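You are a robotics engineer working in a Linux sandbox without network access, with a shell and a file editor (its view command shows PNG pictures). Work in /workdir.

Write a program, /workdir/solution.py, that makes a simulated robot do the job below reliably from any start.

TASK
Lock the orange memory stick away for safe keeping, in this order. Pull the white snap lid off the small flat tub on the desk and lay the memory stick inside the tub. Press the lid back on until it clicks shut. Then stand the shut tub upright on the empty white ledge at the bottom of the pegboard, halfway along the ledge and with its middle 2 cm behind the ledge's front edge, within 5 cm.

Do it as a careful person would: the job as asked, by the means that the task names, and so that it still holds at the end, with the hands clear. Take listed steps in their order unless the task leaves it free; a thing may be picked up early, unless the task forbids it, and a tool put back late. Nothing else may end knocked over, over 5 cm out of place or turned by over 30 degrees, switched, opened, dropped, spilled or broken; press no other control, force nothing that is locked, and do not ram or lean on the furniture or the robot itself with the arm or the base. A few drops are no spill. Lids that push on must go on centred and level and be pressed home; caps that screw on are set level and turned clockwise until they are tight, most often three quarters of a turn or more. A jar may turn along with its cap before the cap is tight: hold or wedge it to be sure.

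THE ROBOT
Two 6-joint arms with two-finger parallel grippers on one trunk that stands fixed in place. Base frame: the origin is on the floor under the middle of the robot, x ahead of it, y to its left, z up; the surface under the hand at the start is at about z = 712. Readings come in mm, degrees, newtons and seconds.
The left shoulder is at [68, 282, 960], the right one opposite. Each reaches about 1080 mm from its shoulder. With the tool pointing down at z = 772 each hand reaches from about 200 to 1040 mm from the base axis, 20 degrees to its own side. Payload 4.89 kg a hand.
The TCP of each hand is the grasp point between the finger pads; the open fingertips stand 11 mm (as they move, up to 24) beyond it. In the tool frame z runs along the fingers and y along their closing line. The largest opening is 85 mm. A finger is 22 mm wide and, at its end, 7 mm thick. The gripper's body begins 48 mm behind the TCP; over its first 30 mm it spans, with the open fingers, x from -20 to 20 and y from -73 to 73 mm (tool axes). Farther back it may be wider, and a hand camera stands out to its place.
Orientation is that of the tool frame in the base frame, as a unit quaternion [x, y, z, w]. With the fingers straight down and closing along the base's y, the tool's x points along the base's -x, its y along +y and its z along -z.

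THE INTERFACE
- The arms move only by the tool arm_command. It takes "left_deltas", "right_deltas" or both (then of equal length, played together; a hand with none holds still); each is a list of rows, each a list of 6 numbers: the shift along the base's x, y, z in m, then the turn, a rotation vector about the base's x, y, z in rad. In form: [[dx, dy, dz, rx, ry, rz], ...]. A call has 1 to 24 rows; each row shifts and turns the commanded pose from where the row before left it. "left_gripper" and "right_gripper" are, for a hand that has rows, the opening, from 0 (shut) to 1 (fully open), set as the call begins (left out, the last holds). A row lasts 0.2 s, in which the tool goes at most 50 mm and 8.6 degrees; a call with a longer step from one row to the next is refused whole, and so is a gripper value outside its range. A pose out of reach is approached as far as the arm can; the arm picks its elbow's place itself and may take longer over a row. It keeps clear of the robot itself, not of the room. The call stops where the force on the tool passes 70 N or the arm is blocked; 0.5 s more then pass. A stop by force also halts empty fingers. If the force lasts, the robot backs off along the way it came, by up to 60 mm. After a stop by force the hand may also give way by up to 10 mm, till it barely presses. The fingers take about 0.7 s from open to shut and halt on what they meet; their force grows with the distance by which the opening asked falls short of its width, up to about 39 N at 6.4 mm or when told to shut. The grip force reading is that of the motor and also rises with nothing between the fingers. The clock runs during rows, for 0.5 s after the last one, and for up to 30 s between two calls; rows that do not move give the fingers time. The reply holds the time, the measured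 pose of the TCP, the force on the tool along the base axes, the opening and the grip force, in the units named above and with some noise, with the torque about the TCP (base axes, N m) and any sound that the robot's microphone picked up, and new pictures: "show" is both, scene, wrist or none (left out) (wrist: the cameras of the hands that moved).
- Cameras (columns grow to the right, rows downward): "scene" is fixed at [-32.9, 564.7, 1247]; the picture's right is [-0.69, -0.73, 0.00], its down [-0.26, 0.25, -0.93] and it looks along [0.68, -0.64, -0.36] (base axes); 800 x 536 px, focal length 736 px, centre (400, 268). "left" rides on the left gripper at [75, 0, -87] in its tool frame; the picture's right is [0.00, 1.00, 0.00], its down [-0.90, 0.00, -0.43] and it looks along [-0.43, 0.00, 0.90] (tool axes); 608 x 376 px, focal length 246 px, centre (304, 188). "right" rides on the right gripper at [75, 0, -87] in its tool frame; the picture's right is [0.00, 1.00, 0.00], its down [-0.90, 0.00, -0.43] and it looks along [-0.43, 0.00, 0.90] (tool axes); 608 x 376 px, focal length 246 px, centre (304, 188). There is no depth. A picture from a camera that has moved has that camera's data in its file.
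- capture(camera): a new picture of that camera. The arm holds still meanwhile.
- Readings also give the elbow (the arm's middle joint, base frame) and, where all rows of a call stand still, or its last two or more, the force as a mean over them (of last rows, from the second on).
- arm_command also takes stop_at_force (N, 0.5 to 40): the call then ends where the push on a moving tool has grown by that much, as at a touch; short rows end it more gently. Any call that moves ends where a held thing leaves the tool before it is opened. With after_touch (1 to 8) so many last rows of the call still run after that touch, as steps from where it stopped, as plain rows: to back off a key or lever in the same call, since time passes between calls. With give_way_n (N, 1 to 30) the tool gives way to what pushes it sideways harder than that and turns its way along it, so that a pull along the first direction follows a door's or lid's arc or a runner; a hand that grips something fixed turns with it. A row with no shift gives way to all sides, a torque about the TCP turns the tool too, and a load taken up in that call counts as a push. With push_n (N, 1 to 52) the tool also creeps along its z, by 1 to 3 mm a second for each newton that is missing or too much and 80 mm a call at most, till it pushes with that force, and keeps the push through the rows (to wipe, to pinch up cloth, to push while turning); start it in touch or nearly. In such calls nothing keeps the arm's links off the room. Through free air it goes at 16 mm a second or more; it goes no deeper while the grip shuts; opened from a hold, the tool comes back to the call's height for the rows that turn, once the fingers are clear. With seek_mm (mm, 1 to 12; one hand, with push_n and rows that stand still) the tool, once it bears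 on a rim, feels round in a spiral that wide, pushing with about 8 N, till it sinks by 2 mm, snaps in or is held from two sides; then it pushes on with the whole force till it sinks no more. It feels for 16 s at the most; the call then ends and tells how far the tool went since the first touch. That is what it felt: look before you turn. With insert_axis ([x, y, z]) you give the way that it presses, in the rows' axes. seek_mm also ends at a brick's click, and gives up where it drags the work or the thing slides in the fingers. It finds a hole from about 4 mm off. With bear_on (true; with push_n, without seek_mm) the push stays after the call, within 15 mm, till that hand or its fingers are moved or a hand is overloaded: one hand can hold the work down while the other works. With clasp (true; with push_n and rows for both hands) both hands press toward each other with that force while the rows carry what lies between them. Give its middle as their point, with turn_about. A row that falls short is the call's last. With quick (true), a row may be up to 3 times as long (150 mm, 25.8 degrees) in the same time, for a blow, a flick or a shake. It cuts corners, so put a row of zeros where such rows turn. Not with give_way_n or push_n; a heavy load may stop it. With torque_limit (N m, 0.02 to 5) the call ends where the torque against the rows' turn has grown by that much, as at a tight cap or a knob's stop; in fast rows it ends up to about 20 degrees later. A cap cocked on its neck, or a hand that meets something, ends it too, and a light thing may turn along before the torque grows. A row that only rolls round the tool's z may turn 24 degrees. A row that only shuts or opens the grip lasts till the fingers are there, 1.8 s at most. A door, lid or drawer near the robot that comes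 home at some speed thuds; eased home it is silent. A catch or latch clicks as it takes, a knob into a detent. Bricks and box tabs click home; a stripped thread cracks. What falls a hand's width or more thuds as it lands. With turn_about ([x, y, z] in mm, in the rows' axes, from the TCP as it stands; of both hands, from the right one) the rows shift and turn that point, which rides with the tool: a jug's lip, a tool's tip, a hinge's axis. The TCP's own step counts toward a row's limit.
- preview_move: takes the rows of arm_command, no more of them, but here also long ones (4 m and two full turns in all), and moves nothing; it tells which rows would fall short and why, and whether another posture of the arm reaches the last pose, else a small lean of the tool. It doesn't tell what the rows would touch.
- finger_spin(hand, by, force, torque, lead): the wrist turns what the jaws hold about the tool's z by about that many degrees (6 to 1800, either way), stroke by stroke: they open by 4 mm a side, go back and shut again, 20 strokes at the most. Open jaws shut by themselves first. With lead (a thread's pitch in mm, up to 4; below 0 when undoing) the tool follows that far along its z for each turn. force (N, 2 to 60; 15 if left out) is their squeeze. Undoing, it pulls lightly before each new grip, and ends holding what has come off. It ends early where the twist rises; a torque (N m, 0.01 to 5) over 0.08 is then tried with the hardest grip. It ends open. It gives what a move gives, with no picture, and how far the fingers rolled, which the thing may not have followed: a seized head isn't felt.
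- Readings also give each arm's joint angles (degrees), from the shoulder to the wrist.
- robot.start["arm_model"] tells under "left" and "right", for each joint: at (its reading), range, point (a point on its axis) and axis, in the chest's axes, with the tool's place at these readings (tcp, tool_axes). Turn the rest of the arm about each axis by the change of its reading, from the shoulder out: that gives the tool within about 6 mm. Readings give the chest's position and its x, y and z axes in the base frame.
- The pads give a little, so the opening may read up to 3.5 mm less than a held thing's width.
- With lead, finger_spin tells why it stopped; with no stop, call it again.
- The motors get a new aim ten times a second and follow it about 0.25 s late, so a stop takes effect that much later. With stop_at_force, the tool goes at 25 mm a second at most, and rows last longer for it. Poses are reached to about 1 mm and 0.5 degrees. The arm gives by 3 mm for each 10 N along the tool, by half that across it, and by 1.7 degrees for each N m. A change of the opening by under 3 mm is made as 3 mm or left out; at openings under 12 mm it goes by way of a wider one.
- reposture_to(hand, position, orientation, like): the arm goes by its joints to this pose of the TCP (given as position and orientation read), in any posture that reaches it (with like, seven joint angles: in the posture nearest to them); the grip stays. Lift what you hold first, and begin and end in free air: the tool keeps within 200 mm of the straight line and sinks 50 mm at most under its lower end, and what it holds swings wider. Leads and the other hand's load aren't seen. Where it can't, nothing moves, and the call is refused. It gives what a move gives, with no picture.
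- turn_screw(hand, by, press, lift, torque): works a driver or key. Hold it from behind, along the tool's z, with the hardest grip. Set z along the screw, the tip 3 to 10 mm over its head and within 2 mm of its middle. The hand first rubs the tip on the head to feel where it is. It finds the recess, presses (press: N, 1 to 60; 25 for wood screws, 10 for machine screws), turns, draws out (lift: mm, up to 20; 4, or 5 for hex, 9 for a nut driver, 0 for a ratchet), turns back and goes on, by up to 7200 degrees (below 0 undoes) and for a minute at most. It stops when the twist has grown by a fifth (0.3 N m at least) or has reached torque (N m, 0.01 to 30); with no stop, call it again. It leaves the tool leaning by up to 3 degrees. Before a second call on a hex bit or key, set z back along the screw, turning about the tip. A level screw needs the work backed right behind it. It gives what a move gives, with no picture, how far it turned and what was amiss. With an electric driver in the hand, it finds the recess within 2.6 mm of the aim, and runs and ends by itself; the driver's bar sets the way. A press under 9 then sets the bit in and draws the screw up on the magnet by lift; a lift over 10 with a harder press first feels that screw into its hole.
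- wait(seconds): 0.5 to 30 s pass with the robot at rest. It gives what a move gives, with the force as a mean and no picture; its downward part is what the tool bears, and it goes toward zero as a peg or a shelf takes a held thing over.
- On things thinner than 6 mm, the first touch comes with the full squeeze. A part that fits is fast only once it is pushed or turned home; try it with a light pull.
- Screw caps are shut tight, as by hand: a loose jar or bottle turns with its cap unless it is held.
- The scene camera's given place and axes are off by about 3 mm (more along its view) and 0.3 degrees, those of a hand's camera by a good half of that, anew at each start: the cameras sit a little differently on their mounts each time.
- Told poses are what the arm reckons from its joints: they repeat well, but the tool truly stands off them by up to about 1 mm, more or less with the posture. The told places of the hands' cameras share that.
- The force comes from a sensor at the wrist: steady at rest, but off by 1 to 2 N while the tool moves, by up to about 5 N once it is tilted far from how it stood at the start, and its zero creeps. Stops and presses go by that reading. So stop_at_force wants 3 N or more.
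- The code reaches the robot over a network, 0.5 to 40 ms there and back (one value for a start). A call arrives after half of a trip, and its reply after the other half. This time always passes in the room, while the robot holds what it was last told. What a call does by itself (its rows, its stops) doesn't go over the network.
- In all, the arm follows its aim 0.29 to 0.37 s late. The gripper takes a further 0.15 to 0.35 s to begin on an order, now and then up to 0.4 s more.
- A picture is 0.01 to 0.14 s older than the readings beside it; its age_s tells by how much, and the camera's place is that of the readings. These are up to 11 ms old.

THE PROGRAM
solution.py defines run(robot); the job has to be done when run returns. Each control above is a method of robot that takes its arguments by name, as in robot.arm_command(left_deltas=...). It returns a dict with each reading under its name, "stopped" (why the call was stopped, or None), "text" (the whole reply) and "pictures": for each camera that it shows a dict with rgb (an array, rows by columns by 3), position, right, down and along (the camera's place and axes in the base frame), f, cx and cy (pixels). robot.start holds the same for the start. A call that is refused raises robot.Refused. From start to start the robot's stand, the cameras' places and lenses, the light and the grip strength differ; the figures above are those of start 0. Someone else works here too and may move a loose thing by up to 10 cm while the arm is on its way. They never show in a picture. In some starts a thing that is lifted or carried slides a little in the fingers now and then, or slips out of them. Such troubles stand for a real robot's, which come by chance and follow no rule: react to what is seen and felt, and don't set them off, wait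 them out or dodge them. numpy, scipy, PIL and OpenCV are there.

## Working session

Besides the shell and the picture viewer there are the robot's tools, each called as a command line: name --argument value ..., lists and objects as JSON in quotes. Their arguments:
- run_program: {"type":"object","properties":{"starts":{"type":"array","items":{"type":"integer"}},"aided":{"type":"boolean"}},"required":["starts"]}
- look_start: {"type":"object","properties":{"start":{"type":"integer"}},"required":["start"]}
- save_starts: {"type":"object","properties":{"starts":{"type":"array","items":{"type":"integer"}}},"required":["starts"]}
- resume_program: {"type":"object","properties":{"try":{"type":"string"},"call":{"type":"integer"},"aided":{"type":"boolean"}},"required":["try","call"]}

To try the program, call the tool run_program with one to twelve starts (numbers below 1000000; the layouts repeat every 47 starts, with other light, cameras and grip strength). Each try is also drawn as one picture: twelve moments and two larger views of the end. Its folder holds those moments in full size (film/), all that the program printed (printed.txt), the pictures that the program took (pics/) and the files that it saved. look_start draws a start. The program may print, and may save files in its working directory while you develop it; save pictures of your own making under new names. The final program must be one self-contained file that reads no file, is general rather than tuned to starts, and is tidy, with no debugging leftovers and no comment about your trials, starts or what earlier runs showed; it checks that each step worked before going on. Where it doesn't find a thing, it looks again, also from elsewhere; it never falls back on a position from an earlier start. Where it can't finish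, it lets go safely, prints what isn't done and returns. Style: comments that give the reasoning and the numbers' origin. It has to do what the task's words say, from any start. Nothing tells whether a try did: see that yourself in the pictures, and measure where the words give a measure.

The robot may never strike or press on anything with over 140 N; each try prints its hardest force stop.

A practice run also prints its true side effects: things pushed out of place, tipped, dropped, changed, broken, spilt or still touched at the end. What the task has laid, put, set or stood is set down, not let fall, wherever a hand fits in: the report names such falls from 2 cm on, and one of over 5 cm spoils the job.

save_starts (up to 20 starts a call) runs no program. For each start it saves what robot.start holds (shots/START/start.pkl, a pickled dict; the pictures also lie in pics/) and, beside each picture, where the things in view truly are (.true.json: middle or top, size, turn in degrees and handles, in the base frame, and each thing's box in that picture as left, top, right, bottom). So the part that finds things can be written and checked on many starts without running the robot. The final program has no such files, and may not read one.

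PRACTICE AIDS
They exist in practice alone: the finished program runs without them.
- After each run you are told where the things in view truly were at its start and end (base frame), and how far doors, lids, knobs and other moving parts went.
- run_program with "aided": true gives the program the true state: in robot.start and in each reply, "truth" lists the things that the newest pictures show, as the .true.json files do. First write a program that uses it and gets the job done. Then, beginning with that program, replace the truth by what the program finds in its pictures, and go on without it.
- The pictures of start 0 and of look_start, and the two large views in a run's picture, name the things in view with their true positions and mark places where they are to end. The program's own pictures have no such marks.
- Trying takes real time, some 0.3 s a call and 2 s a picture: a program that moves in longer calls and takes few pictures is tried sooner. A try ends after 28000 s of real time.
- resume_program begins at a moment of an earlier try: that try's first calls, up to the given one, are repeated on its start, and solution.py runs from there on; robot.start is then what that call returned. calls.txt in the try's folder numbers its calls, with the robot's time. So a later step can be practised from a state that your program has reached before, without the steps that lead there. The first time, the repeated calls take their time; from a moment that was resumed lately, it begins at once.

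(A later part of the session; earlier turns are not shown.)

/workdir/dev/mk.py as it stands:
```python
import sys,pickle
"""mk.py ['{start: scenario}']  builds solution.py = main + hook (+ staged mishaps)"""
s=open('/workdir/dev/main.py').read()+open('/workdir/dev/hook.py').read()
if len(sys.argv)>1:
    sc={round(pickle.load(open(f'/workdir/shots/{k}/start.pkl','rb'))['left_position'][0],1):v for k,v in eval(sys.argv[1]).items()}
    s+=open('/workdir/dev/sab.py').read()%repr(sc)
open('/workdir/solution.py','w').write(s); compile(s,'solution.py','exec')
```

```bash
cd /workdir; for r in runs/01[5-8]_*; do grep -n -B3 -E "Setback: .*(left the tool|slipped|slid [0-9]|shifted)" $r/trace.txt | cut -c1-130 | sed "s|^|$(basename $r) |" ; done | grep -v -- " --$" | head -120
```

```text
016_start19 77-  96.3     r [ 401.  -480.1 1000.1] F [ 0.2  0.7 -0.1] w 85.2   
016_start19 78-  97.5     l [548.6 107.5 811.8] F [ 0.   0.5 -1.7] w 61.9   
016_start19 79-  99.5     l [665.2  39.1 810.9] F [ 0.4  0.9 -0.5] w 42.8  stopped in row 7 (left hand): the held t 
016_start19 80:  99.5 Setback: the left hand stopped (stopped in row 7 (left hand): the held thing left the tool; the commanded pose is now th
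016_start19 101- 124.3 >> spot stick [ 479.4 -183.8  715.8] h90.9 c1.00
016_start19 102- 126.5     l [ 479.4 -183.4  738.3] F [ 0.1  0.2 -0.3] w 18.0   
016_start19 103- 128.4     l [ 479.3 -183.5  806.8] F [ 0.6 -0.2 -0.9] w 0.0  stopped in row 5 (left hand): the held t 
016_start19 104: 128.4 Setback: the left hand stopped (stopped in row 5 (left hand): the held thing left the tool; the commanded pose is now t
016_start2 63-  73.2     l [550.   90.8 822. ] F [ 0.8  0.6 -1.1] w 62.0   
016_start2 64-  75.0     l [550.5 155.5 811.7] F [ 0.1  0.  -0.2] w 62.0   
016_start2 65-  76.2     r [550.7  30.6 762.2] F [ 2.4 -0.9  0.9] w 49.2 4 stopped in row 2 (right hand): the held  
016_start2 66:  76.2 Setback: the right hand stopped (stopped in row 2 (right hand): the held thing left the tool; the commanded pose is now 
016_start28 118- 137.8     l [664.7  89.6 731.9] F [ 0.  -0.3  0.4] w 62.0   
016_start28 119- 139.4     l [664.7  89.7 796.9] F [-0.1  0.1 -0.1] w 62.0   
016_start28 120- 140.7     l [614.7  19.9 796.4] F [-0.3 -0.3 -0.1] w 48.4  stopped in row 4 (left hand): the held t 
016_start28 121: 140.7 Setback: the left hand stopped (stopped in row 4 (left hand): the held thing left the tool; the commanded pose is now t
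016_start41 94- 115.2 >> spot stick [ 481.5 -133.7  715.4] h89.8 c1.00
016_start41 95- 116.8     l [ 481.8 -133.2  737.4] F [0.1 0.  0.5] w 17.9   
016_start41 96- 118.1     l [ 481.5 -133.2  803.7] F [-0.3  0.3  0.1] w 0.0  stopped in row 5 (left hand): the held t 
016_start41 97: 118.1 Setback: the left hand stopped (stopped in row 5 (left hand): the held thing left the tool; the commanded pose is now th
016_start51 166- 185.9     l [551.3  -6.4 735.8] F [-1.  -0.6  3.4] w 62.1   
016_start51 167- 187.3     l [551.3  -7.3 780.5] F [-0.3  0.1 -0.5] w 62.1   
016_start51 168- 187.3 pic 36 check_load<shelve [551.3  -7.3 780.5] 62.1 tub [550, -15, 750] -92/28 stick [552, 2, 737] -2/62 lid [551, -6, 76
016_start51 169: 187.3 Setback: the shut tub slid 22 mm and turned 28 degrees.
016_start52 51-  54.9 >> spot lid [550.2  50.  742.1] h90.0 c0.74
016_start52 52-  57.7     l [550.2  49.9 755.6] F [0.1 0.1 0.7] w 62.1   
016_start52 53-  58.9     l [550.1  50.1 780.9] F [ 0.5  0.3 -0.3] w 50.8  stopped in row 3 (left hand): the held t 
016_start52 54:  58.9 Setback: the left hand stopped (stopped in row 3 (left hand): the held thing left the tool; the commanded pose is now th
017_start17 96- 120.2     l [ 482.6 -135.7  738.6] F [-0.1 -0.1  0.2] w 17.9   
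017_start17 97- 121.8     l [ 482.1 -135.4  807.6] F [ 0.9 -0.4 -0.9] w 0.0  stopped in row 5 (left hand): the held t 
017_start17 98- 123.5     l [ 482.1 -135.4  807.4] F [ 1.2 -0.3 -0.3] w 0.0   
017_start17 99: 123.5 Setback: left hand stopped in row 5 (left hand): the held thing left the tool.
018_start1 96- 116.8     l [ 480.8 -183.9  806.4] F [ 0.1 -1.2 -0.4] w 18.2   
018_start1 97- 118.0     l [ 514.7 -121.6  805.6] F [ 0.2 -0.1 -0.6] w 0.0  stopped in row 4 (left hand): the held t 
018_start1 98- 119.6     l [ 514.6 -121.5  805.8] F [-0.1 -0.6 -0.2] w 0.0   
018_start1 99: 119.6 Setback: left hand stopped in row 4 (left hand): the held thing left the tool.
018_start17 194- 220.7     l [552.7  41.1 736.8] F [-0.7 -0.6  0. ] w 61.6   
018_start17 195- 222.2     l [552.3  41.1 781.6] F [-0.8 -0.5 -1.1] w 61.6   
018_start17 196- 222.2 pic 43 check_load<shelve [552.3  41.1 781.6] 61.6 tub [552, 36, 757] -89/25 stick [553, 54, 745] 0/65 lid [552, 44, 775
018_start17 197: 222.2 Setback: the shut tub slid 14 mm and turned 25 degrees.
018_start2 73-  88.1     l [550.7 156.  812.2] F [-0.3  0.3 -0.8] w 62.0   
018_start2 74-  90.0     l [664.8  89.7 811.5] F [0.1 0.6 0.2] w 47.2  stopped in row 7 (left hand): the held t 
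018_start2 75-  91.6     l [664.8  89.6 811.5] F [-0.3  0.2  0.1] w 0.0   
018_start2 76:  91.6 Setback: left hand stopped in row 7 (left hand): the held thing left the tool.
```

View /workdir/runs/018_start1/film.png

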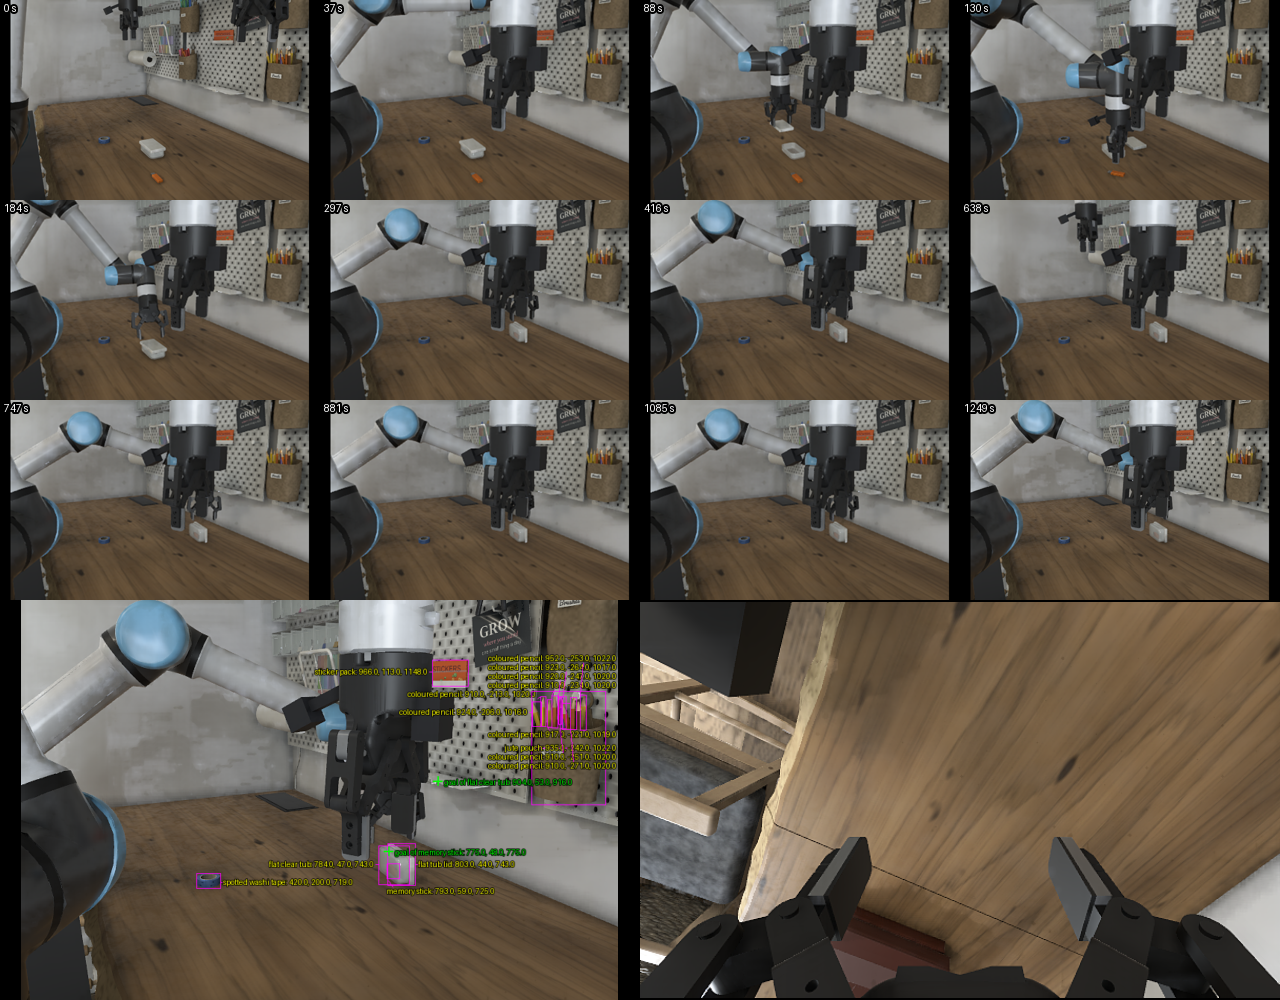

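```bash
cd /workdir; python3 dev/mk.py
```

```text
(no output)
```

run_program --starts '[100,101,102,103,104,105,106,107,108,109,110,111]' --aided true

```text
start 100: the program ran to its end; ended at 206 s after 147 calls; force stops 0; side effects: none; picture: runs/019_start100/film.png
truly, at the start (base frame, mm): flat clear tub middle [550.0, 100.0, 724.0], turned -90.0 degrees; memory stick middle [480.0, -78.0, 716.0], turned 0.0 degrees; big pegboard ledge top [923.0, 153.0, 916.0], turned -90.0 degrees; coloured pencil middle [910.0, -113.0, 1020.0], turned -167.0 degrees; coloured pencil middle [910.0, -134.0, 1020.0], turned -141.0 degrees; coloured pencil middle [910.0, -151.0, 1020.0], turned -133.0 degrees; coloured pencil middle [910.0, -170.0, 1020.0], turned -146.0 degrees; coloured pencil middle [917.0, -120.0, 1019.0], turned 117.0 degrees; paint brush middle [909.0, -118.0, 1267.0], turned -66.0 degrees; paint brush middle [908.0, -138.0, 1277.0], turned 89.0 degrees; paint brush middle [909.0, -162.0, 1267.0], turned 174.0 degrees; coloured pencil middle [916.0, -178.0, 1019.0], turned -155.0 degrees; paint brush middle [914.0, -126.0, 1265.0], turned 173.0 degrees; paint brush middle [910.0, -177.0, 1267.0], turned 146.0 degrees; coloured pencil middle [924.0, -105.0, 1016.0], turned -135.0 degrees; paint brush middle [914.0, -153.0, 1265.0], turned 18.0 degrees
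truly, at the end (base frame, mm): flat clear tub middle [923.0, 153.0, 928.0], turned -91.0 degrees; memory stick middle [926.0, 159.0, 925.0], turned -1.0 degrees; big pegboard ledge top [923.0, 153.0, 916.0], turned -90.0 degrees; flat tub lid middle [923.0, 153.0, 948.0], turned -91.0 degrees; sticker pack middle [965.0, 213.0, 1148.0], turned -90.0 degrees; postcard middle [965.0, 59.0, 1222.0], turned -90.0 degrees; jute pouch middle [935.0, -142.0, 1022.0], turned -90.0 degrees; drawing compass middle [947.0, 70.0, 1344.0], turned -90.0 degrees; jute pouch middle [935.0, -148.0, 1258.0], turned -90.0 degrees
206 Done: the stick is in the shut tub, and the tub stands on the ledge.

start 101: the program ran to its end; ended at 243 s after 176 calls; force stops 0; side effects: none; picture: runs/019_start101/film.png
truly, at the start (base frame, mm): flat clear tub middle [550.0, 0.0, 724.0], turned -90.0 degrees; memory stick middle [480.0, -179.0, 716.0], turned 0.0 degrees; big pegboard ledge top [924.0, 53.0, 916.0], turned -90.0 degrees; coloured pencil middle [910.0, -234.0, 1020.0], turned -141.0 degrees; coloured pencil middle [910.0, -213.0, 1020.0], turned -167.0 degrees; jute pouch middle [935.0, -248.0, 1258.0], turned -90.0 degrees; coloured pencil middle [910.0, -251.0, 1020.0], turned -133.0 degrees; coloured pencil middle [910.0, -271.0, 1020.0], turned -146.0 degrees; coloured pencil middle [917.0, -221.0, 1019.0], turned 117.0 degrees; coloured pencil middle [916.0, -278.0, 1019.0], turned -155.0 degrees; coloured pencil middle [924.0, -206.0, 1016.0], turned -135.0 degrees; coloured pencil middle [923.0, -264.0, 1017.0], turned 143.0 degrees
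truly, at the end (base frame, mm): flat clear tub middle [928.0, 52.0, 928.0], turned -95.0 degrees; memory stick middle [931.0, 61.0, 925.0], turned -2.0 degrees; big pegboard ledge top [924.0, 53.0, 916.0], turned -90.0 degrees; flat tub lid middle [928.0, 52.0, 948.0], turned -95.0 degrees; sticker pack middle [966.0, 113.0, 1148.0], turned -90.0 degrees; coloured pencil middle [910.0, -213.0, 1020.0], turned -167.0 degrees; coloured pencil middle [924.0, -206.0, 1016.0], turned -135.0 degrees; postcard middle [965.0, -41.0, 1222.0], turned -90.0 degrees; felt pen middle [912.0, 325.0, 1010.0], turned 56.0 degrees; coloured pencil middle [917.0, -221.0, 1019.0], turned 117.0 degrees; coloured pencil middle [910.0, -234.0, 1020.0], turned -141.0 degrees; felt pen middle [929.0, 336.0, 1007.0], turned -165.0 degrees; coloured pencil middle [910.0, -251.0, 1020.0], turned -133.0 degrees; jute pouch middle [935.0, -242.0, 1022.0], turned -90.0 degrees; coloured pencil middle [954.0, -233.0, 1022.0], turned -10.0 degrees; jute pouch middle [935.0, 357.0, 1022.0], turned -90.0 degrees
116 Setback: left hand stopped in row 4 (left hand): the held thing left the tool.
182 Setback: the shut tub slid 16 mm and turned 10 degrees.
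243 Done: the stick is in the shut tub, and the tub stands on the ledge.

start 102: the program ran to its end; ended at 218 s after 147 calls; force stops 0; side effects: none; picture: runs/019_start102/film.png
truly, at the start (base frame, mm): flat clear tub middle [550.0, 50.0, 724.0], turned -90.0 degrees; memory stick middle [480.0, -129.0, 716.0], turned 0.0 degrees; big pegboard ledge top [924.0, 103.0, 916.0], turned -90.0 degrees; felt pen middle [912.0, 375.0, 1010.0], turned 56.0 degrees; felt pen middle [912.0, 405.0, 1014.0], turned 50.0 degrees; felt pen middle [912.0, 420.0, 1014.0], turned -99.0 degrees; felt pen middle [927.0, 375.0, 1014.0], turned 152.0 degrees; jute pouch middle [935.0, 396.0, 1266.0], turned -90.0 degrees; felt pen middle [913.0, 436.0, 1010.0], turned -100.0 degrees; felt pen middle [929.0, 386.0, 1007.0], turned -165.0 degrees; jute pouch middle [935.0, 407.0, 1022.0], turned -90.0 degrees; sticker pack middle [966.0, 163.0, 1148.0], turned -90.0 degrees; jute pouch middle [935.0, -198.0, 1258.0], turned -90.0 degrees; coloured pencil middle [910.0, -221.0, 1020.0], turned -146.0 degrees; coloured pencil middle [910.0, -201.0, 1020.0], turned -133.0 degrees; coloured pencil middle [910.0, -184.0, 1020.0], turned -141.0 degrees
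truly, at the end (base frame, mm): flat clear tub middle [922.0, 102.0, 928.0], turned -91.0 degrees; big pegboard ledge top [924.0, 103.0, 916.0], turned -90.0 degrees; flat tub lid middle [922.0, 102.0, 948.0], turned -90.0 degrees; sticker pack middle [966.0, 163.0, 1148.0], turned -90.0 degrees; coloured pencil middle [910.0, -163.0, 1020.0], turned -167.0 degrees; coloured pencil middle [924.0, -156.0, 1016.0], turned -135.0 degrees; postcard middle [965.0, 9.0, 1222.0], turned -90.0 degrees; felt pen middle [912.0, 375.0, 1010.0], turned 56.0 degrees; coloured pencil middle [917.0, -171.0, 1019.0], turned 117.0 degrees; felt pen middle [927.0, 375.0, 1014.0], turned 152.0 degrees; coloured pencil middle [910.0, -184.0, 1020.0], turned -141.0 degrees; felt pen middle [929.0, 386.0, 1007.0], turned -165.0 degrees; felt pen middle [912.0, 405.0, 1014.0], turned 50.0 degrees; coloured pencil middle [910.0, -201.0, 1020.0], turned -133.0 degrees; coloured pencil middle [920.0, -197.0, 1020.0], turned -8.0 degrees; jute pouch middle [935.0, -192.0, 1022.0], turned -90.0 degrees
218 Done: the stick is in the shut tub, and the tub stands on the ledge.

start 103: the program ran to its end; ended at 222 s after 148 calls; force stops 0; side effects: none; picture: runs/019_start103/film.png
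truly, at the start (base frame, mm): flat clear tub middle [550.0, 100.0, 724.0], turned -90.0 degrees; memory stick middle [480.0, -78.0, 716.0], turned 0.0 degrees; big pegboard ledge top [923.0, 153.0, 916.0], turned -90.0 degrees; paint brush middle [909.0, -162.0, 1267.0], turned 174.0 degrees; paint brush middle [909.0, -118.0, 1267.0], turned -66.0 degrees; paint brush middle [910.0, -177.0, 1267.0], turned 146.0 degrees; paint brush middle [908.0, -138.0, 1277.0], turned 89.0 degrees; paint brush middle [914.0, -153.0, 1265.0], turned 18.0 degrees; paint brush middle [914.0, -126.0, 1265.0], turned 173.0 degrees; coloured pencil middle [910.0, -134.0, 1020.0], turned -141.0 degrees; coloured pencil middle [910.0, -151.0, 1020.0], turned -133.0 degrees; coloured pencil middle [910.0, -170.0, 1020.0], turned -146.0 degrees; coloured pencil middle [910.0, -113.0, 1020.0], turned -167.0 degrees; paint brush middle [912.0, -109.0, 1282.0], turned -132.0 degrees; coloured pencil middle [916.0, -178.0, 1019.0], turned -155.0 degrees; coloured pencil middle [917.0, -120.0, 1019.0], turned 117.0 degrees
truly, at the end (base frame, mm): big pegboard ledge top [923.0, 153.0, 916.0], turned -90.0 degrees; flat tub lid middle [923.0, 153.0, 948.0], turned -91.0 degrees; sticker pack middle [965.0, 213.0, 1148.0], turned -90.0 degrees; postcard middle [965.0, 59.0, 1222.0], turned -90.0 degrees; coloured pencil middle [910.0, -134.0, 1020.0], turned -141.0 degrees; coloured pencil middle [910.0, -151.0, 1020.0], turned -133.0 degrees; coloured pencil middle [920.0, -147.0, 1020.0], turned -8.0 degrees; jute pouch middle [935.0, -142.0, 1022.0], turned -90.0 degrees; coloured pencil middle [954.0, -133.0, 1022.0], turned -10.0 degrees; coloured pencil middle [923.0, -164.0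, 1017.0], turned 143.0 degrees; coloured pencil middle [910.0, -170.0, 1020.0], turned -146.0 degrees; coloured pencil middle [952.0, -153.0, 1022.0], turned 95.0 degrees; coloured pencil middle [916.0, -178.0, 1019.0], turned -155.0 degrees; drawing compass middle [947.0, 70.0, 1344.0], turned -90.0 degrees; felt pen middle [914.0, 410.0, 1254.0], turned 61.0 degrees; felt pen middle [918.0, 425.0, 1257.0], turned 56.0 degrees
222 Done: the stick is in the shut tub, and the tub stands on the ledge.

start 104: the program ran to its end; ended at 231 s after 159 calls; force stops 0; side effects: none; picture: runs/019_start104/film.png
truly, at the start (base frame, mm): flat clear tub middle [550.0, 0.0, 724.0], turned -90.0 degrees; memory stick middle [480.0, -179.0, 716.0], turned 0.0 degrees; big pegboard ledge top [924.0, 53.0, 916.0], turned -90.0 degrees; jute pouch middle [935.0, -248.0, 1258.0], turned -90.0 degrees; coloured pencil middle [910.0, -271.0, 1020.0], turned -146.0 degrees; coloured pencil middle [910.0, -251.0, 1020.0], turned -133.0 degrees; felt pen middle [914.0, 310.0, 1254.0], turned 61.0 degrees; coloured pencil middle [910.0, -234.0, 1020.0], turned -141.0 degrees; coloured pencil middle [916.0, -278.0, 1019.0], turned -155.0 degrees; coloured pencil middle [910.0, -213.0, 1020.0], turned -167.0 degrees; coloured pencil middle [920.0, -247.0, 1020.0], turned -8.0 degrees; felt pen middle [913.0, 336.0, 1254.0], turned 53.0 degrees; felt pen middle [918.0, 325.0, 1257.0], turned 56.0 degrees; coloured pencil middle [917.0, -221.0, 1019.0], turned 117.0 degrees; coloured pencil middle [923.0, -264.0, 1017.0], turned 143.0 degrees; coloured pencil middle [924.0, -206.0, 1016.0], turned -135.0 degrees
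truly, at the end (base frame, mm): flat clear tub middle [922.0, 52.0, 928.0], turned -91.0 degrees; memory stick middle [922.0, 59.0, 925.0], turned -2.0 degrees; big pegboard ledge top [924.0, 53.0, 916.0], turned -90.0 degrees; flat tub lid middle [922.0, 52.0, 948.0], turned -91.0 degrees; sticker pack middle [966.0, 113.0, 1148.0], turned -90.0 degrees; coloured pencil middle [910.0, -213.0, 1020.0], turned -167.0 degrees; coloured pencil middle [924.0, -206.0, 1016.0], turned -135.0 degrees; postcard middle [965.0, -41.0, 1222.0], turned -90.0 degrees; coloured pencil middle [917.0, -221.0, 1019.0], turned 117.0 degrees; coloured pencil middle [910.0, -234.0, 1020.0], turned -141.0 degrees; coloured pencil middle [910.0, -251.0, 1020.0], turned -133.0 degrees; coloured pencil middle [920.0, -247.0, 1020.0], turned -8.0 degrees; jute pouch middle [935.0, -242.0, 1022.0], turned -90.0 degrees; coloured pencil middle [923.0, -264.0, 1017.0], turned 143.0 degrees; coloured pencil middle [910.0, -271.0, 1020.0], turned -146.0 degrees; coloured pencil middle [952.0, -253.0, 1022.0], turned 95.0 degrees
118 Setback: the stick is no longer between the fingers.
231 Done: the stick is in the shut tub, and the tub stands on the ledge.

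start 105: the program ran to its end; ended at 211 s after 149 calls; force stops 0; side effects: none; picture: runs/019_start105/film.png
truly, at the start (base frame, mm): flat clear tub middle [550.0, 50.0, 724.0], turned -90.0 degrees; memory stick middle [480.0, -129.0, 716.0], turned 0.0 degrees; big pegboard ledge top [924.0, 103.0, 916.0], turned -90.0 degrees; sticker pack middle [966.0, 163.0, 1148.0], turned -90.0 degrees; jute pouch middle [935.0, 407.0, 1022.0], turned -90.0 degrees; flat tub lid middle [550.0, 50.0, 743.0], turned -90.0 degrees; coloured pencil middle [910.0, -221.0, 1020.0], turned -146.0 degrees; coloured pencil middle [910.0, -201.0, 1020.0], turned -133.0 degrees; coloured pencil middle [910.0, -184.0, 1020.0], turned -141.0 degrees; coloured pencil middle [910.0, -163.0, 1020.0], turned -167.0 degrees; paint brush middle [914.0, -176.0, 1265.0], turned 173.0 degrees; coloured pencil middle [916.0, -228.0, 1019.0], turned -155.0 degrees; spotted washi tape middle [420.0, 250.0, 719.0], turned -90.0 degrees; coloured pencil middle [917.0, -171.0, 1019.0], turned 117.0 degrees; coloured pencil middle [920.0, -197.0, 1020.0], turned -8.0 degrees; coloured pencil middle [923.0, -214.0, 1017.0], turned 143.0 degrees
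truly, at the end (base frame, mm): flat clear tub middle [923.0, 103.0, 928.0], turned -91.0 degrees; memory stick middle [926.0, 110.0, 925.0], turned -1.0 degrees; big pegboard ledge top [924.0, 103.0, 916.0], turned -90.0 degrees; flat tub lid middle [923.0, 103.0, 948.0], turned -91.0 degrees; sticker pack middle [966.0, 163.0, 1148.0], turned -90.0 degrees; coloured pencil middle [910.0, -163.0, 1020.0], turned -167.0 degrees; coloured pencil middle [924.0, -156.0, 1016.0], turned -135.0 degrees; postcard middle [965.0, 9.0, 1222.0], turned -90.0 degrees; coloured pencil middle [917.0, -171.0, 1019.0], turned 117.0 degrees; coloured pencil middle [910.0, -184.0, 1020.0], turned -141.0 degrees; coloured pencil middle [920.0, -197.0, 1020.0], turned -8.0 degrees; coloured pencil middle [910.0, -201.0, 1020.0], turned -133.0 degrees; jute pouch middle [935.0, -192.0, 1022.0], turned -90.0 degrees; coloured pencil middle [954.0, -183.0, 1022.0], turned -10.0 degrees; coloured pencil middle [923.0, -214.0, 1017.0], turned 143.0 degrees; coloured pencil middle [910.0, -221.0, 1020.0], turned -146.0 degrees
211 Done: the stick is in the shut tub, and the tub stands on the ledge.

start 106: the program ran to its end; ended at 256 s after 167 calls; force stops 0; side effects: none; picture: runs/019_start106/film.png
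truly, at the start (base frame, mm): flat clear tub middle [550.0, 100.0, 724.0], turned -90.0 degrees; memory stick middle [480.0, -79.0, 716.0], turned 0.0 degrees; big pegboard ledge top [924.0, 153.0, 916.0], turned -90.0 degrees; paint brush middle [909.0, -178.0, 1267.0], turned 146.0 degrees; paint brush middle [909.0, -162.0, 1267.0], turned 174.0 degrees; paint brush middle [908.0, -138.0, 1277.0], turned 89.0 degrees; spotted washi tape middle [420.0, 300.0, 719.0], turned -90.0 degrees; paint brush middle [914.0, -154.0, 1265.0], turned 18.0 degrees; paint brush middle [909.0, -118.0, 1267.0], turned -66.0 degrees; paint brush middle [914.0, -126.0, 1265.0], turned 173.0 degrees; flat tub lid middle [550.0, 100.0, 743.0], turned -90.0 degrees; paint brush middle [919.0, -177.0, 1289.0], turned -67.0 degrees; paint brush middle [912.0, -109.0, 1282.0], turned -132.0 degrees; paint brush middle [926.0, -186.0, 1264.0], turned -114.0 degrees; jute pouch middle [935.0, -148.0, 1258.0], turned -90.0 degrees; paint brush middle [926.0, -114.0, 1270.0], turned -123.0 degrees
truly, at the end (base frame, mm): big pegboard ledge top [924.0, 153.0, 916.0], turned -90.0 degrees; flat tub lid middle [924.0, 153.0, 948.0], turned -91.0 degrees; coloured pencil middle [910.0, -113.0, 1020.0], turned -167.0 degrees; coloured pencil middle [924.0, -106.0, 1016.0], turned -135.0 degrees; postcard middle [965.0, 59.0, 1222.0], turned -90.0 degrees; coloured pencil middle [917.0, -121.0, 1019.0], turned 117.0 degrees; coloured pencil middle [910.0, -134.0, 1020.0], turned -141.0 degrees; coloured pencil middle [910.0, -151.0, 1020.0], turned -133.0 degrees; jute pouch middle [935.0, -142.0, 1022.0], turned -90.0 degrees; jute pouch middle [935.0, 457.0, 1022.0], turned -90.0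 degrees; coloured pencil middle [923.0, -164.0, 1017.0], turned 143.0 degrees; coloured pencil middle [910.0, -171.0, 1020.0], turned -146.0 degrees; coloured pencil middle [952.0, -153.0, 1022.0], turned 95.0 degrees; coloured pencil middle [916.0, -178.0, 1019.0], turned -155.0 degrees; drawing compass middle [947.0, 70.0, 1344.0], turned -90.0 degrees; paint brush middle [909.0, -118.0, 1267.0], turned -66.0 degrees
186 Setback: the shut tub slid 15 mm and turned 22 degrees.
256 Done: the stick is in the shut tub, and the tub stands on the ledge.

start 107: the program ran to its end; ended at 207 s after 147 calls; force stops 0; side effects: none; picture: runs/019_start107/film.png
truly, at the start (base frame, mm): flat clear tub middle [550.0, 0.0, 724.0], turned -90.0 degrees; memory stick middle [480.0, -179.0, 716.0], turned 0.0 degrees; big pegboard ledge top [924.0, 53.0, 916.0], turned -90.0 degrees; coloured pencil middle [910.0, -271.0, 1020.0], turned -146.0 degrees; coloured pencil middle [910.0, -251.0, 1020.0], turned -133.0 degrees; coloured pencil middle [910.0, -234.0, 1020.0], turned -141.0 degrees; coloured pencil middle [910.0, -213.0, 1020.0], turned -167.0 degrees; coloured pencil middle [916.0, -278.0, 1019.0], turned -155.0 degrees; coloured pencil middle [920.0, -247.0, 1020.0], turned -8.0 degrees; coloured pencil middle [917.0, -221.0, 1019.0], turned 117.0 degrees; coloured pencil middle [923.0, -264.0, 1017.0], turned 143.0 degrees; coloured pencil middle [924.0, -206.0, 1016.0], turned -135.0 degrees; jute pouch middle [935.0, -248.0, 1258.0], turned -90.0 degrees; jute pouch middle [935.0, -242.0, 1022.0], turned -90.0 degrees; coloured pencil middle [952.0, -253.0, 1022.0], turned 95.0 degrees; coloured pencil middle [954.0, -233.0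, 1022.0], turned -10.0 degrees
truly, at the end (base frame, mm): flat clear tub middle [922.0, 53.0, 928.0], turned -91.0 degrees; memory stick middle [925.0, 59.0, 925.0], turned -1.0 degrees; big pegboard ledge top [924.0, 53.0, 916.0], turned -90.0 degrees; flat tub lid middle [922.0, 53.0, 948.0], turned -91.0 degrees; sticker pack middle [966.0, 113.0, 1148.0], turned -90.0 degrees; coloured pencil middle [910.0, -213.0, 1020.0], turned -167.0 degrees; coloured pencil middle [924.0, -206.0, 1016.0], turned -135.0 degrees; postcard middle [965.0, -41.0, 1222.0], turned -90.0 degrees; felt pen middle [912.0, 325.0, 1010.0], turned 56.0 degrees; coloured pencil middle [917.0, -221.0, 1019.0], turned 117.0 degrees; felt pen middle [927.0, 325.0, 1014.0], turned 152.0 degrees; felt pen middle [929.0, 336.0, 1007.0], turned -165.0 degrees; felt pen middle [912.0, 355.0, 1014.0], turned 50.0 degrees; jute pouch middle [935.0, -242.0, 1022.0], turned -90.0 degrees; jute pouch middle [935.0, 357.0, 1022.0], turned -90.0 degrees; felt pen middle [912.0, 370.0, 1014.0], turned -99.0 degrees
207 Done: the stick is in the shut tub, and the tub stands on the ledge.

start 108: the program ran to its end; ended at 212 s after 146 calls; force stops 0; side effects: none; picture: runs/019_start108/film.png
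truly, at the start (base frame, mm): flat clear tub middle [550.0, 50.0, 724.0], turned -90.0 degrees; memory stick middle [480.0, -129.0, 716.0], turned 0.0 degrees; big pegboard ledge top [924.0, 103.0, 916.0], turned -90.0 degrees; paint brush middle [909.0, -212.0, 1267.0], turned 174.0 degrees; paint brush middle [909.0, -168.0, 1267.0], turned -66.0 degrees; paint brush middle [908.0, -188.0, 1277.0], turned 89.0 degrees; paint brush middle [909.0, -228.0, 1267.0], turned 146.0 degrees; paint brush middle [914.0, -204.0, 1265.0], turned 18.0 degrees; paint brush middle [914.0, -176.0, 1265.0], turned 173.0 degrees; paint brush middle [912.0, -159.0, 1282.0], turned -132.0 degrees; paint brush middle [919.0, -227.0, 1289.0], turned -67.0 degrees; paint brush middle [926.0, -164.0, 1270.0], turned -123.0 degrees; paint brush middle [926.0, -236.0, 1264.0], turned -114.0 degrees; coloured pencil middle [910.0, -184.0, 1020.0], turned -141.0 degrees; jute pouch middle [935.0, -198.0, 1258.0], turned -90.0 degrees; coloured pencil middle [910.0, -201.0, 1020.0], turned -133.0 degrees
truly, at the end (base frame, mm): flat clear tub middle [928.0, 102.0, 928.0], turned -96.0 degrees; memory stick middle [930.0, 107.0, 925.0], turned -6.0 degrees; big pegboard ledge top [924.0, 103.0, 916.0], turned -90.0 degrees; flat tub lid middle [928.0, 102.0, 948.0], turned -95.0 degrees; sticker pack middle [966.0, 163.0, 1148.0], turned -90.0 degrees; coloured pencil middle [910.0, -163.0, 1020.0], turned -167.0 degrees; coloured pencil middle [924.0, -156.0, 1016.0], turned -135.0 degrees; postcard middle [965.0, 9.0, 1222.0], turned -90.0 degrees; coloured pencil middle [917.0, -171.0, 1019.0], turned 117.0 degrees; felt pen middle [927.0, 375.0, 1014.0], turned 152.0 degrees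; coloured pencil middle [910.0, -184.0, 1020.0], turned -141.0 degrees; coloured pencil middle [910.0, -201.0, 1020.0], turned -133.0 degrees; jute pouch middle [935.0, -192.0, 1022.0], turned -90.0 degrees; coloured pencil middle [954.0, -183.0, 1022.0], turned -10.0 degrees; jute pouch middle [935.0, 407.0, 1022.0], turned -90.0 degrees; coloured pencil middle [923.0, -214.0, 1017.0], turned 143.0 degrees
truly, parts that move: middle desk unit top drawer slides from 0 (shut) to 313 (open) mm: 0 at the start, 0 to 0 on the way, 0 at the end; middle desk unit second drawer slides from 0 (shut) to 313 (open) mm: 0 at the start, 0 to 0 on the way, 0 at the end
212 Done: the stick is in the shut tub, and the tub stands on the ledge.

start 109: the program ran to its end; ended at 219 s after 147 calls; force stops 0; side effects: none; picture: runs/019_start109/film.png
truly, at the start (base frame, mm): flat clear tub middle [550.0, 100.0, 724.0], turned -90.0 degrees; memory stick middle [480.0, -78.0, 716.0], turned 0.0 degrees; big pegboard ledge top [923.0, 153.0, 916.0], turned -90.0 degrees; spotted washi tape middle [420.0, 300.0, 719.0], turned -90.0 degrees
truly, at the end (base frame, mm): flat clear tub middle [923.0, 153.0, 928.0], turned -91.0 degrees; memory stick middle [929.0, 159.0, 925.0], turned 1.0 degrees; big pegboard ledge top [923.0, 153.0, 916.0], turned -90.0 degrees; flat tub lid middle [923.0, 153.0, 948.0], turned -91.0 degrees; sticker pack middle [965.0, 213.0, 1148.0], turned -90.0 degrees; coloured pencil middle [910.0, -113.0, 1020.0], turned -167.0 degrees; coloured pencil middle [924.0, -105.0, 1016.0], turned -135.0 degrees; postcard middle [965.0, 59.0, 1222.0], turned -90.0 degrees; felt pen middle [912.0, 426.0, 1010.0], turned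 56.0 degrees; coloured pencil middle [917.0, -120.0, 1019.0], turned 117.0 degrees; felt pen middle [927.0, 425.0, 1014.0], turned 152.0 degrees; coloured pencil middle [910.0, -134.0, 1020.0], turned -141.0 degrees; felt pen middle [929.0, 437.0, 1007.0], turned -165.0 degrees; felt pen middle [912.0, 455.0, 1014.0], turned 50.0 degrees; coloured pencil middle [910.0, -151.0, 1020.0], turned -133.0 degrees; jute pouch middle [935.0, -142.0, 1022.0], turned -90.0 degrees
218 Done: the stick is in the shut tub, and the tub stands on the ledge.

start 110: the program ran to its end; ended at 214 s after 149 calls; force stops 0; side effects: none; picture: runs/019_start110/film.png
truly, at the start (base frame, mm): flat clear tub middle [550.0, 0.0, 724.0], turned -90.0 degrees; memory stick middle [480.0, -179.0, 716.0], turned 0.0 degrees; big pegboard ledge top [924.0, 53.0, 916.0], turned -90.0 degrees; coloured pencil middle [910.0, -234.0, 1020.0], turned -141.0 degrees; coloured pencil middle [910.0, -251.0, 1020.0], turned -133.0 degrees; coloured pencil middle [910.0, -271.0, 1020.0], turned -146.0 degrees; coloured pencil middle [910.0, -213.0, 1020.0], turned -167.0 degrees; felt pen middle [912.0, 325.0, 1010.0], turned 56.0 degrees; coloured pencil middle [916.0, -278.0, 1019.0], turned -155.0 degrees; coloured pencil middle [917.0, -221.0, 1019.0], turned 117.0 degrees; coloured pencil middle [920.0, -247.0, 1020.0], turned -8.0 degrees; flat tub lid middle [550.0, 0.0, 743.0], turned -90.0 degrees; coloured pencil middle [923.0, -264.0, 1017.0], turned 143.0 degrees; felt pen middle [912.0, 355.0, 1014.0], turned 50.0 degrees; coloured pencil middle [924.0, -206.0, 1016.0], turned -135.0 degrees; felt pen middle [927.0, 325.0, 1014.0], turned 152.0 degrees
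truly, at the end (base frame, mm): flat clear tub middle [926.0, 54.0, 928.0], turned -89.0 degrees; memory stick middle [928.0, 61.0, 925.0], turned 1.0 degrees; big pegboard ledge top [924.0, 53.0, 916.0], turned -90.0 degrees; flat tub lid middle [926.0, 54.0, 948.0], turned -89.0 degrees; jute pouch middle [935.0, -242.0, 1022.0], turned -90.0 degrees; jute pouch middle [935.0, 357.0, 1022.0], turned -90.0 degrees
214 Done: the stick is in the shut tub, and the tub stands on the ledge.

start 111: the program ran to its end; ended at 214 s after 149 calls; force stops 0; side effects: none; picture: runs/019_start111/film.png
truly, at the start (base frame, mm): flat clear tub middle [550.0, 50.0, 724.0], turned -90.0 degrees; memory stick middle [480.0, -129.0, 716.0], turned 0.0 degrees; big pegboard ledge top [924.0, 103.0, 916.0], turned -90.0 degrees; coloured pencil middle [910.0, -221.0, 1020.0], turned -146.0 degrees; coloured pencil middle [910.0, -201.0, 1020.0], turned -133.0 degrees; coloured pencil middle [916.0, -228.0, 1019.0], turned -155.0 degrees; coloured pencil middle [910.0, -184.0, 1020.0], turned -141.0 degrees; coloured pencil middle [910.0, -163.0, 1020.0], turned -167.0 degrees; coloured pencil middle [923.0, -214.0, 1017.0], turned 143.0 degrees; coloured pencil middle [917.0, -171.0, 1019.0], turned 117.0 degrees; felt pen middle [912.0, -382.0, 1017.0], turned -52.0 degrees; coloured pencil middle [924.0, -156.0, 1016.0], turned -135.0 degrees; paint brush middle [909.0, -228.0, 1267.0], turned 146.0 degrees; felt pen middle [928.0, -375.0, 1011.0], turned -117.0 degrees; jute pouch middle [935.0, -192.0, 1022.0], turned -90.0 degrees; paint brush middle [914.0, -204.0, 1265.0], turned 18.0 degrees
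truly, at the end (base frame, mm): flat clear tub middle [920.0, 102.0, 928.0], turned -90.0 degrees; memory stick middle [922.0, 109.0, 925.0], turned 0.0 degrees; big pegboard ledge top [924.0, 103.0, 916.0], turned -90.0 degrees; flat tub lid middle [920.0, 102.0, 948.0], turned -90.0 degrees; sticker pack middle [966.0, 163.0, 1148.0], turned -90.0 degrees; coloured pencil middle [910.0, -163.0, 1020.0], turned -167.0 degrees; coloured pencil middle [924.0, -156.0, 1016.0], turned -135.0 degrees; postcard middle [965.0, 9.0, 1222.0], turned -90.0 degrees; coloured pencil middle [917.0, -171.0, 1019.0], turned 117.0 degrees; coloured pencil middle [910.0, -184.0, 1020.0], turned -141.0 degrees; coloured pencil middle [910.0, -201.0, 1020.0], turned -133.0 degrees; jute pouch middle [935.0, -192.0, 1022.0], turned -90.0 degrees; coloured pencil middle [954.0, -183.0, 1022.0], turned -10.0 degrees; coloured pencil middle [923.0, -214.0, 1017.0], turned 143.0 degrees; coloured pencil middle [910.0, -221.0, 1020.0], turned -146.0 degrees; coloured pencil middle [952.0, -203.0, 1022.0], turned 95.0 degrees
214 Done: the stick is in the shut tub, and the tub stands on the ledge.
```

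```bash
cd /workdir; for r in 019_start108 019_start101 019_start107; do echo $r; grep -A30 "check_load<shelve" runs/$r/trace.txt | tail -27 | cut -c1-175; done
```

```text
019_start108
 175.2 >> check_load [ 3.6  0.5 -5.3] pitch 0.4 c0.98
 177.9     l [740.  101.1 795.7] F [-0.4 -0.1 -1.4] w 61.6   
 180.4     l [738.8 100.  979.3] F [-0.3 -0.1 -2.2] w 61.6   
 180.4 pic 32 check_load<shelve [738.8 100.  979.3] 61.6 tub [740, 101, 968] -91/7 stick [740, 107, 964] 0/90 lid [738, 101, 987] -90/7
 180.4 >> check_load [ 3.4  0.5 -5.2] pitch 0.4 c0.99
 182.1     l [814.2 101.  976.6] F [-0.7  0.1 -1.8] w 61.6   
 186.3     l [898.  101.8 977.2] F [-0.6 -0.2 -1.8] w 61.6 5  
 188.3     l [897.9 101.5 950.4] F [-0.3  0.1  0.5] w 61.6 3 stopped in row 2 (left hand): the force  
 189.6     l [898.7 101.3 950.3] F [-0.2  0.3 -0.5] w 70.3   
 192.4     l [892.7 122.3 995.5] F [ 0.3 -0.3 -1.5] w 70.3 6  
 194.1     l [ 830.7   99.8 1012.3] F [ 0.4 -0.2 -0.7] w 0.0   
 195.3     l [831.  100.7 956. ] F [ 1. -1.  0.] w 0.0   
 197.9     l [872.9 100.6 956.4] F [-0.1 -0.8 -0.9] w 0.0 5  
 198.9     l [850.9 100.7 956. ] F [ 0.5 -0.8 -0.1] w 0.0   
 200.2     l [851.  100.8 997.2] F [ 0.4 -0.5 -0.6] w 0.0   
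 201.4     l [894.4 100.4 997.2] F [-0.4 -0.5  0.3] w 0.0   
 203.2     l [894.  100.4 977.2] F [ 0.  -0.8  0.6] w 0.0 3 stopped in row 1 (left hand): the force  
 204.2     l [895.6 100.1 996.5] F [ 0.1 -1.1 -1.1] w 0.0   
 204.2 >> feel 954.1775307907453
 205.3     l [913.7 100.7 997.2] F [-0.4 -0.1 -0.3] w 0.0   
 207.1     l [914.5  99.8 977.1] F [ 0.6 -0.9  1.2] w 0.0 3 stopped in row 1 (left hand): the force  
 208.1     l [914.9 100.9 996.6] F [ 0.3 -0.6 -0.7] w 0.0   
 208.1 >> feel 954.0775307907453
 209.3     l [ 915.1  100.7 1006.8] F [ 0.2 -0.6 -0.8] w 0.0 8  
 211.6     l [ 759.4  101.1 1006.5] F [ 0.6 -0.4 -0.6] w 0.0   
 211.6 Done: the stick is in the shut tub, and the tub stands on the ledge.
cpu 5.1
019_start101
 207.9 >> check_load [ 2.2 -0.3 -5.9] pitch 1.5 c0.97
 210.5     l [740.7  52.  796.6] F [-0.2 -1.2 -1.8] w 61.6   
 212.9     l [740.1  51.5 979. ] F [-0.1 -1.2 -1.8] w 61.6   
 212.9 pic 40 check_load<shelve [740.1  51.5 979. ] 61.6 tub [742, 53, 968] -90/7 stick [742, 63, 964] 3/90 lid [740, 53, 987] -90/7
 212.9 >> check_load [ 3.   0.2 -7.6] pitch 2.1 c0.92
 214.5     l [814.4  51.5 974.9] F [ 0.3 -1.1 -2.1] w 61.6   
 218.7     l [899.1  51.8 974.7] F [-0.2 -1.1 -1.8] w 61.6 5  
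 220.6     l [900.2  51.6 950.7] F [-0.1 -1.1  0.2] w 61.6 3 stopped in row 2 (left hand): the force  
 221.8     l [900.1  50.3 950.7] F [-0.4 -1.4 -0.3] w 69.8   
 224.6     l [893.9  71.8 995.5] F [-0.4 -1.2 -1. ] w 69.8 6  
 226.2     l [ 832.3   51.9 1012.3] F [-0.2  0.1 -0.6] w 0.0   
 227.4     l [831.5  52.2 956.5] F [-0.1 -0.2 -0.2] w 0.0   
 229.9     l [874.7  51.3 955.3] F [-0.6 -0.2 -0.7] w 0.0 5  
 230.9     l [852.6  51.6 957.3] F [-0.5 -0.1 -0.8] w 0.0   
 231.8     l [851.5  52.1 996.9] F [-0.7  0.1 -0.8] w 0.0   
 233.0     l [896.   51.1 997.1] F [-0.5  0.2 -0.6] w 0.0   
 234.8     l [896.2  52.1 977.5] F [-0.2 -0.3  0.3] w 0.0 3 stopped in row 1 (left hand): the force  
 235.8     l [895.9  52.  997. ] F [-0.4 -0.2 -0.4] w 0.0   
 235.8 >> feel 954.4775307907453
 236.8     l [916.1  52.  996.6] F [-0.1  0.1 -0.8] w 0.0   
 238.5     l [916.3  51.5 977.3] F [-0.5 -0.3  0.3] w 0.0 3 stopped in row 1 (left hand): the force  
 239.5     l [915.2  51.7 996.8] F [ 0.   0.3 -1.1] w 0.0   
 239.5 >> feel 954.2775307907452
 240.7     l [ 915.4   51.9 1006.7] F [-0.5  0.2 -1. ] w 0.0 8  
 242.6     l [ 770.    52.1 1007.1] F [-0.3  0.  -0.6] w 0.0   
 242.6 Done: the stick is in the shut tub, and the tub stands on the ledge.
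cpu 5.4
019_start107
 171.7 >> check_load [ 2.8 -0.1 -4.8] pitch 1.1 c0.97
 174.2     l [740.5  52.5 796.9] F [-0.9  1.  -0.1] w 61.5   
 176.6     l [739.9  53.3 979.8] F [-0.2  1.2 -0.4] w 61.5   
 176.6 pic 32 check_load<shelve [739.9  53.3 979.8] 61.5 tub [742, 53, 968] -89/7 stick [742, 59, 964] 1/90 lid [739, 53, 987] -89/7
 176.6 >> check_load [ 3.7  0.2 -6.5] pitch 1.6 c0.96
 178.3     l [813.8  54.1 977.3] F [-0.3  0.5  0.2] w 61.5   
 182.5     l [899.5  53.3 976.9] F [-0.2  1.5  0.5] w 61.5 5  
 184.4     l [899.6  53.  951.6] F [0.1 1.5 1.6] w 61.5 3 stopped in row 2 (left hand): the force  
 185.7     l [899.6  53.  951.6] F [-0.2  1.1  1.3] w 70.0   
 188.5     l [893.9  74.8 996.3] F [0.1 0.7 0.9] w 70.0 6  
 190.2     l [ 832.    53.2 1013.6] F [-1.   0.2  0. ] w 0.0   
 191.4     l [832.3  52.9 956.4] F [-0.3  0.3  0.7] w 0.0   
 194.0     l [874.3  53.1 956.9] F [-0.9  0.6  0.4] w 0.0 5  
 195.0     l [851.7  53.1 957.9] F [-0.6  0.   0.3] w 0.0   
 196.2     l [851.6  53.1 997.9] F [-0.5  0.3  0. ] w 0.0   
 197.4     l [895.6  52.8 997.3] F [-0.2  0.3  0. ] w 0.0   
 199.2     l [895.8  53.4 978. ] F [-1.   0.6  1.5] w 0.0 3 stopped in row 1 (left hand): the force  
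 200.2     l [896.3  52.6 998. ] F [-0.6  0.2  0.2] w 0.0   
 200.2 >> feel 954.9775307907453
 201.2     l [915.1  53.2 997.9] F [-0.7  0.3  0.4] w 0.0   
 202.9     l [915.3  53.6 977.8] F [-0.9 -0.2  1.1] w 0.0 3 stopped in row 1 (left hand): the force  
 204.0     l [916.1  52.9 998.2] F [-0.6  0.4 -0.2] w 0.0   
 204.0 >> feel 954.7775307907452
 205.2     l [ 915.9   53.  1008.5] F [-0.5  0.2  0. ] w 0.0 8  
 207.2     l [ 770.3   52.9 1008.3] F [-0.3 -0.1  0.5] w 0.0   
 207.2 Done: the stick is in the shut tub, and the tub stands on the ledge.
cpu 5.3
```

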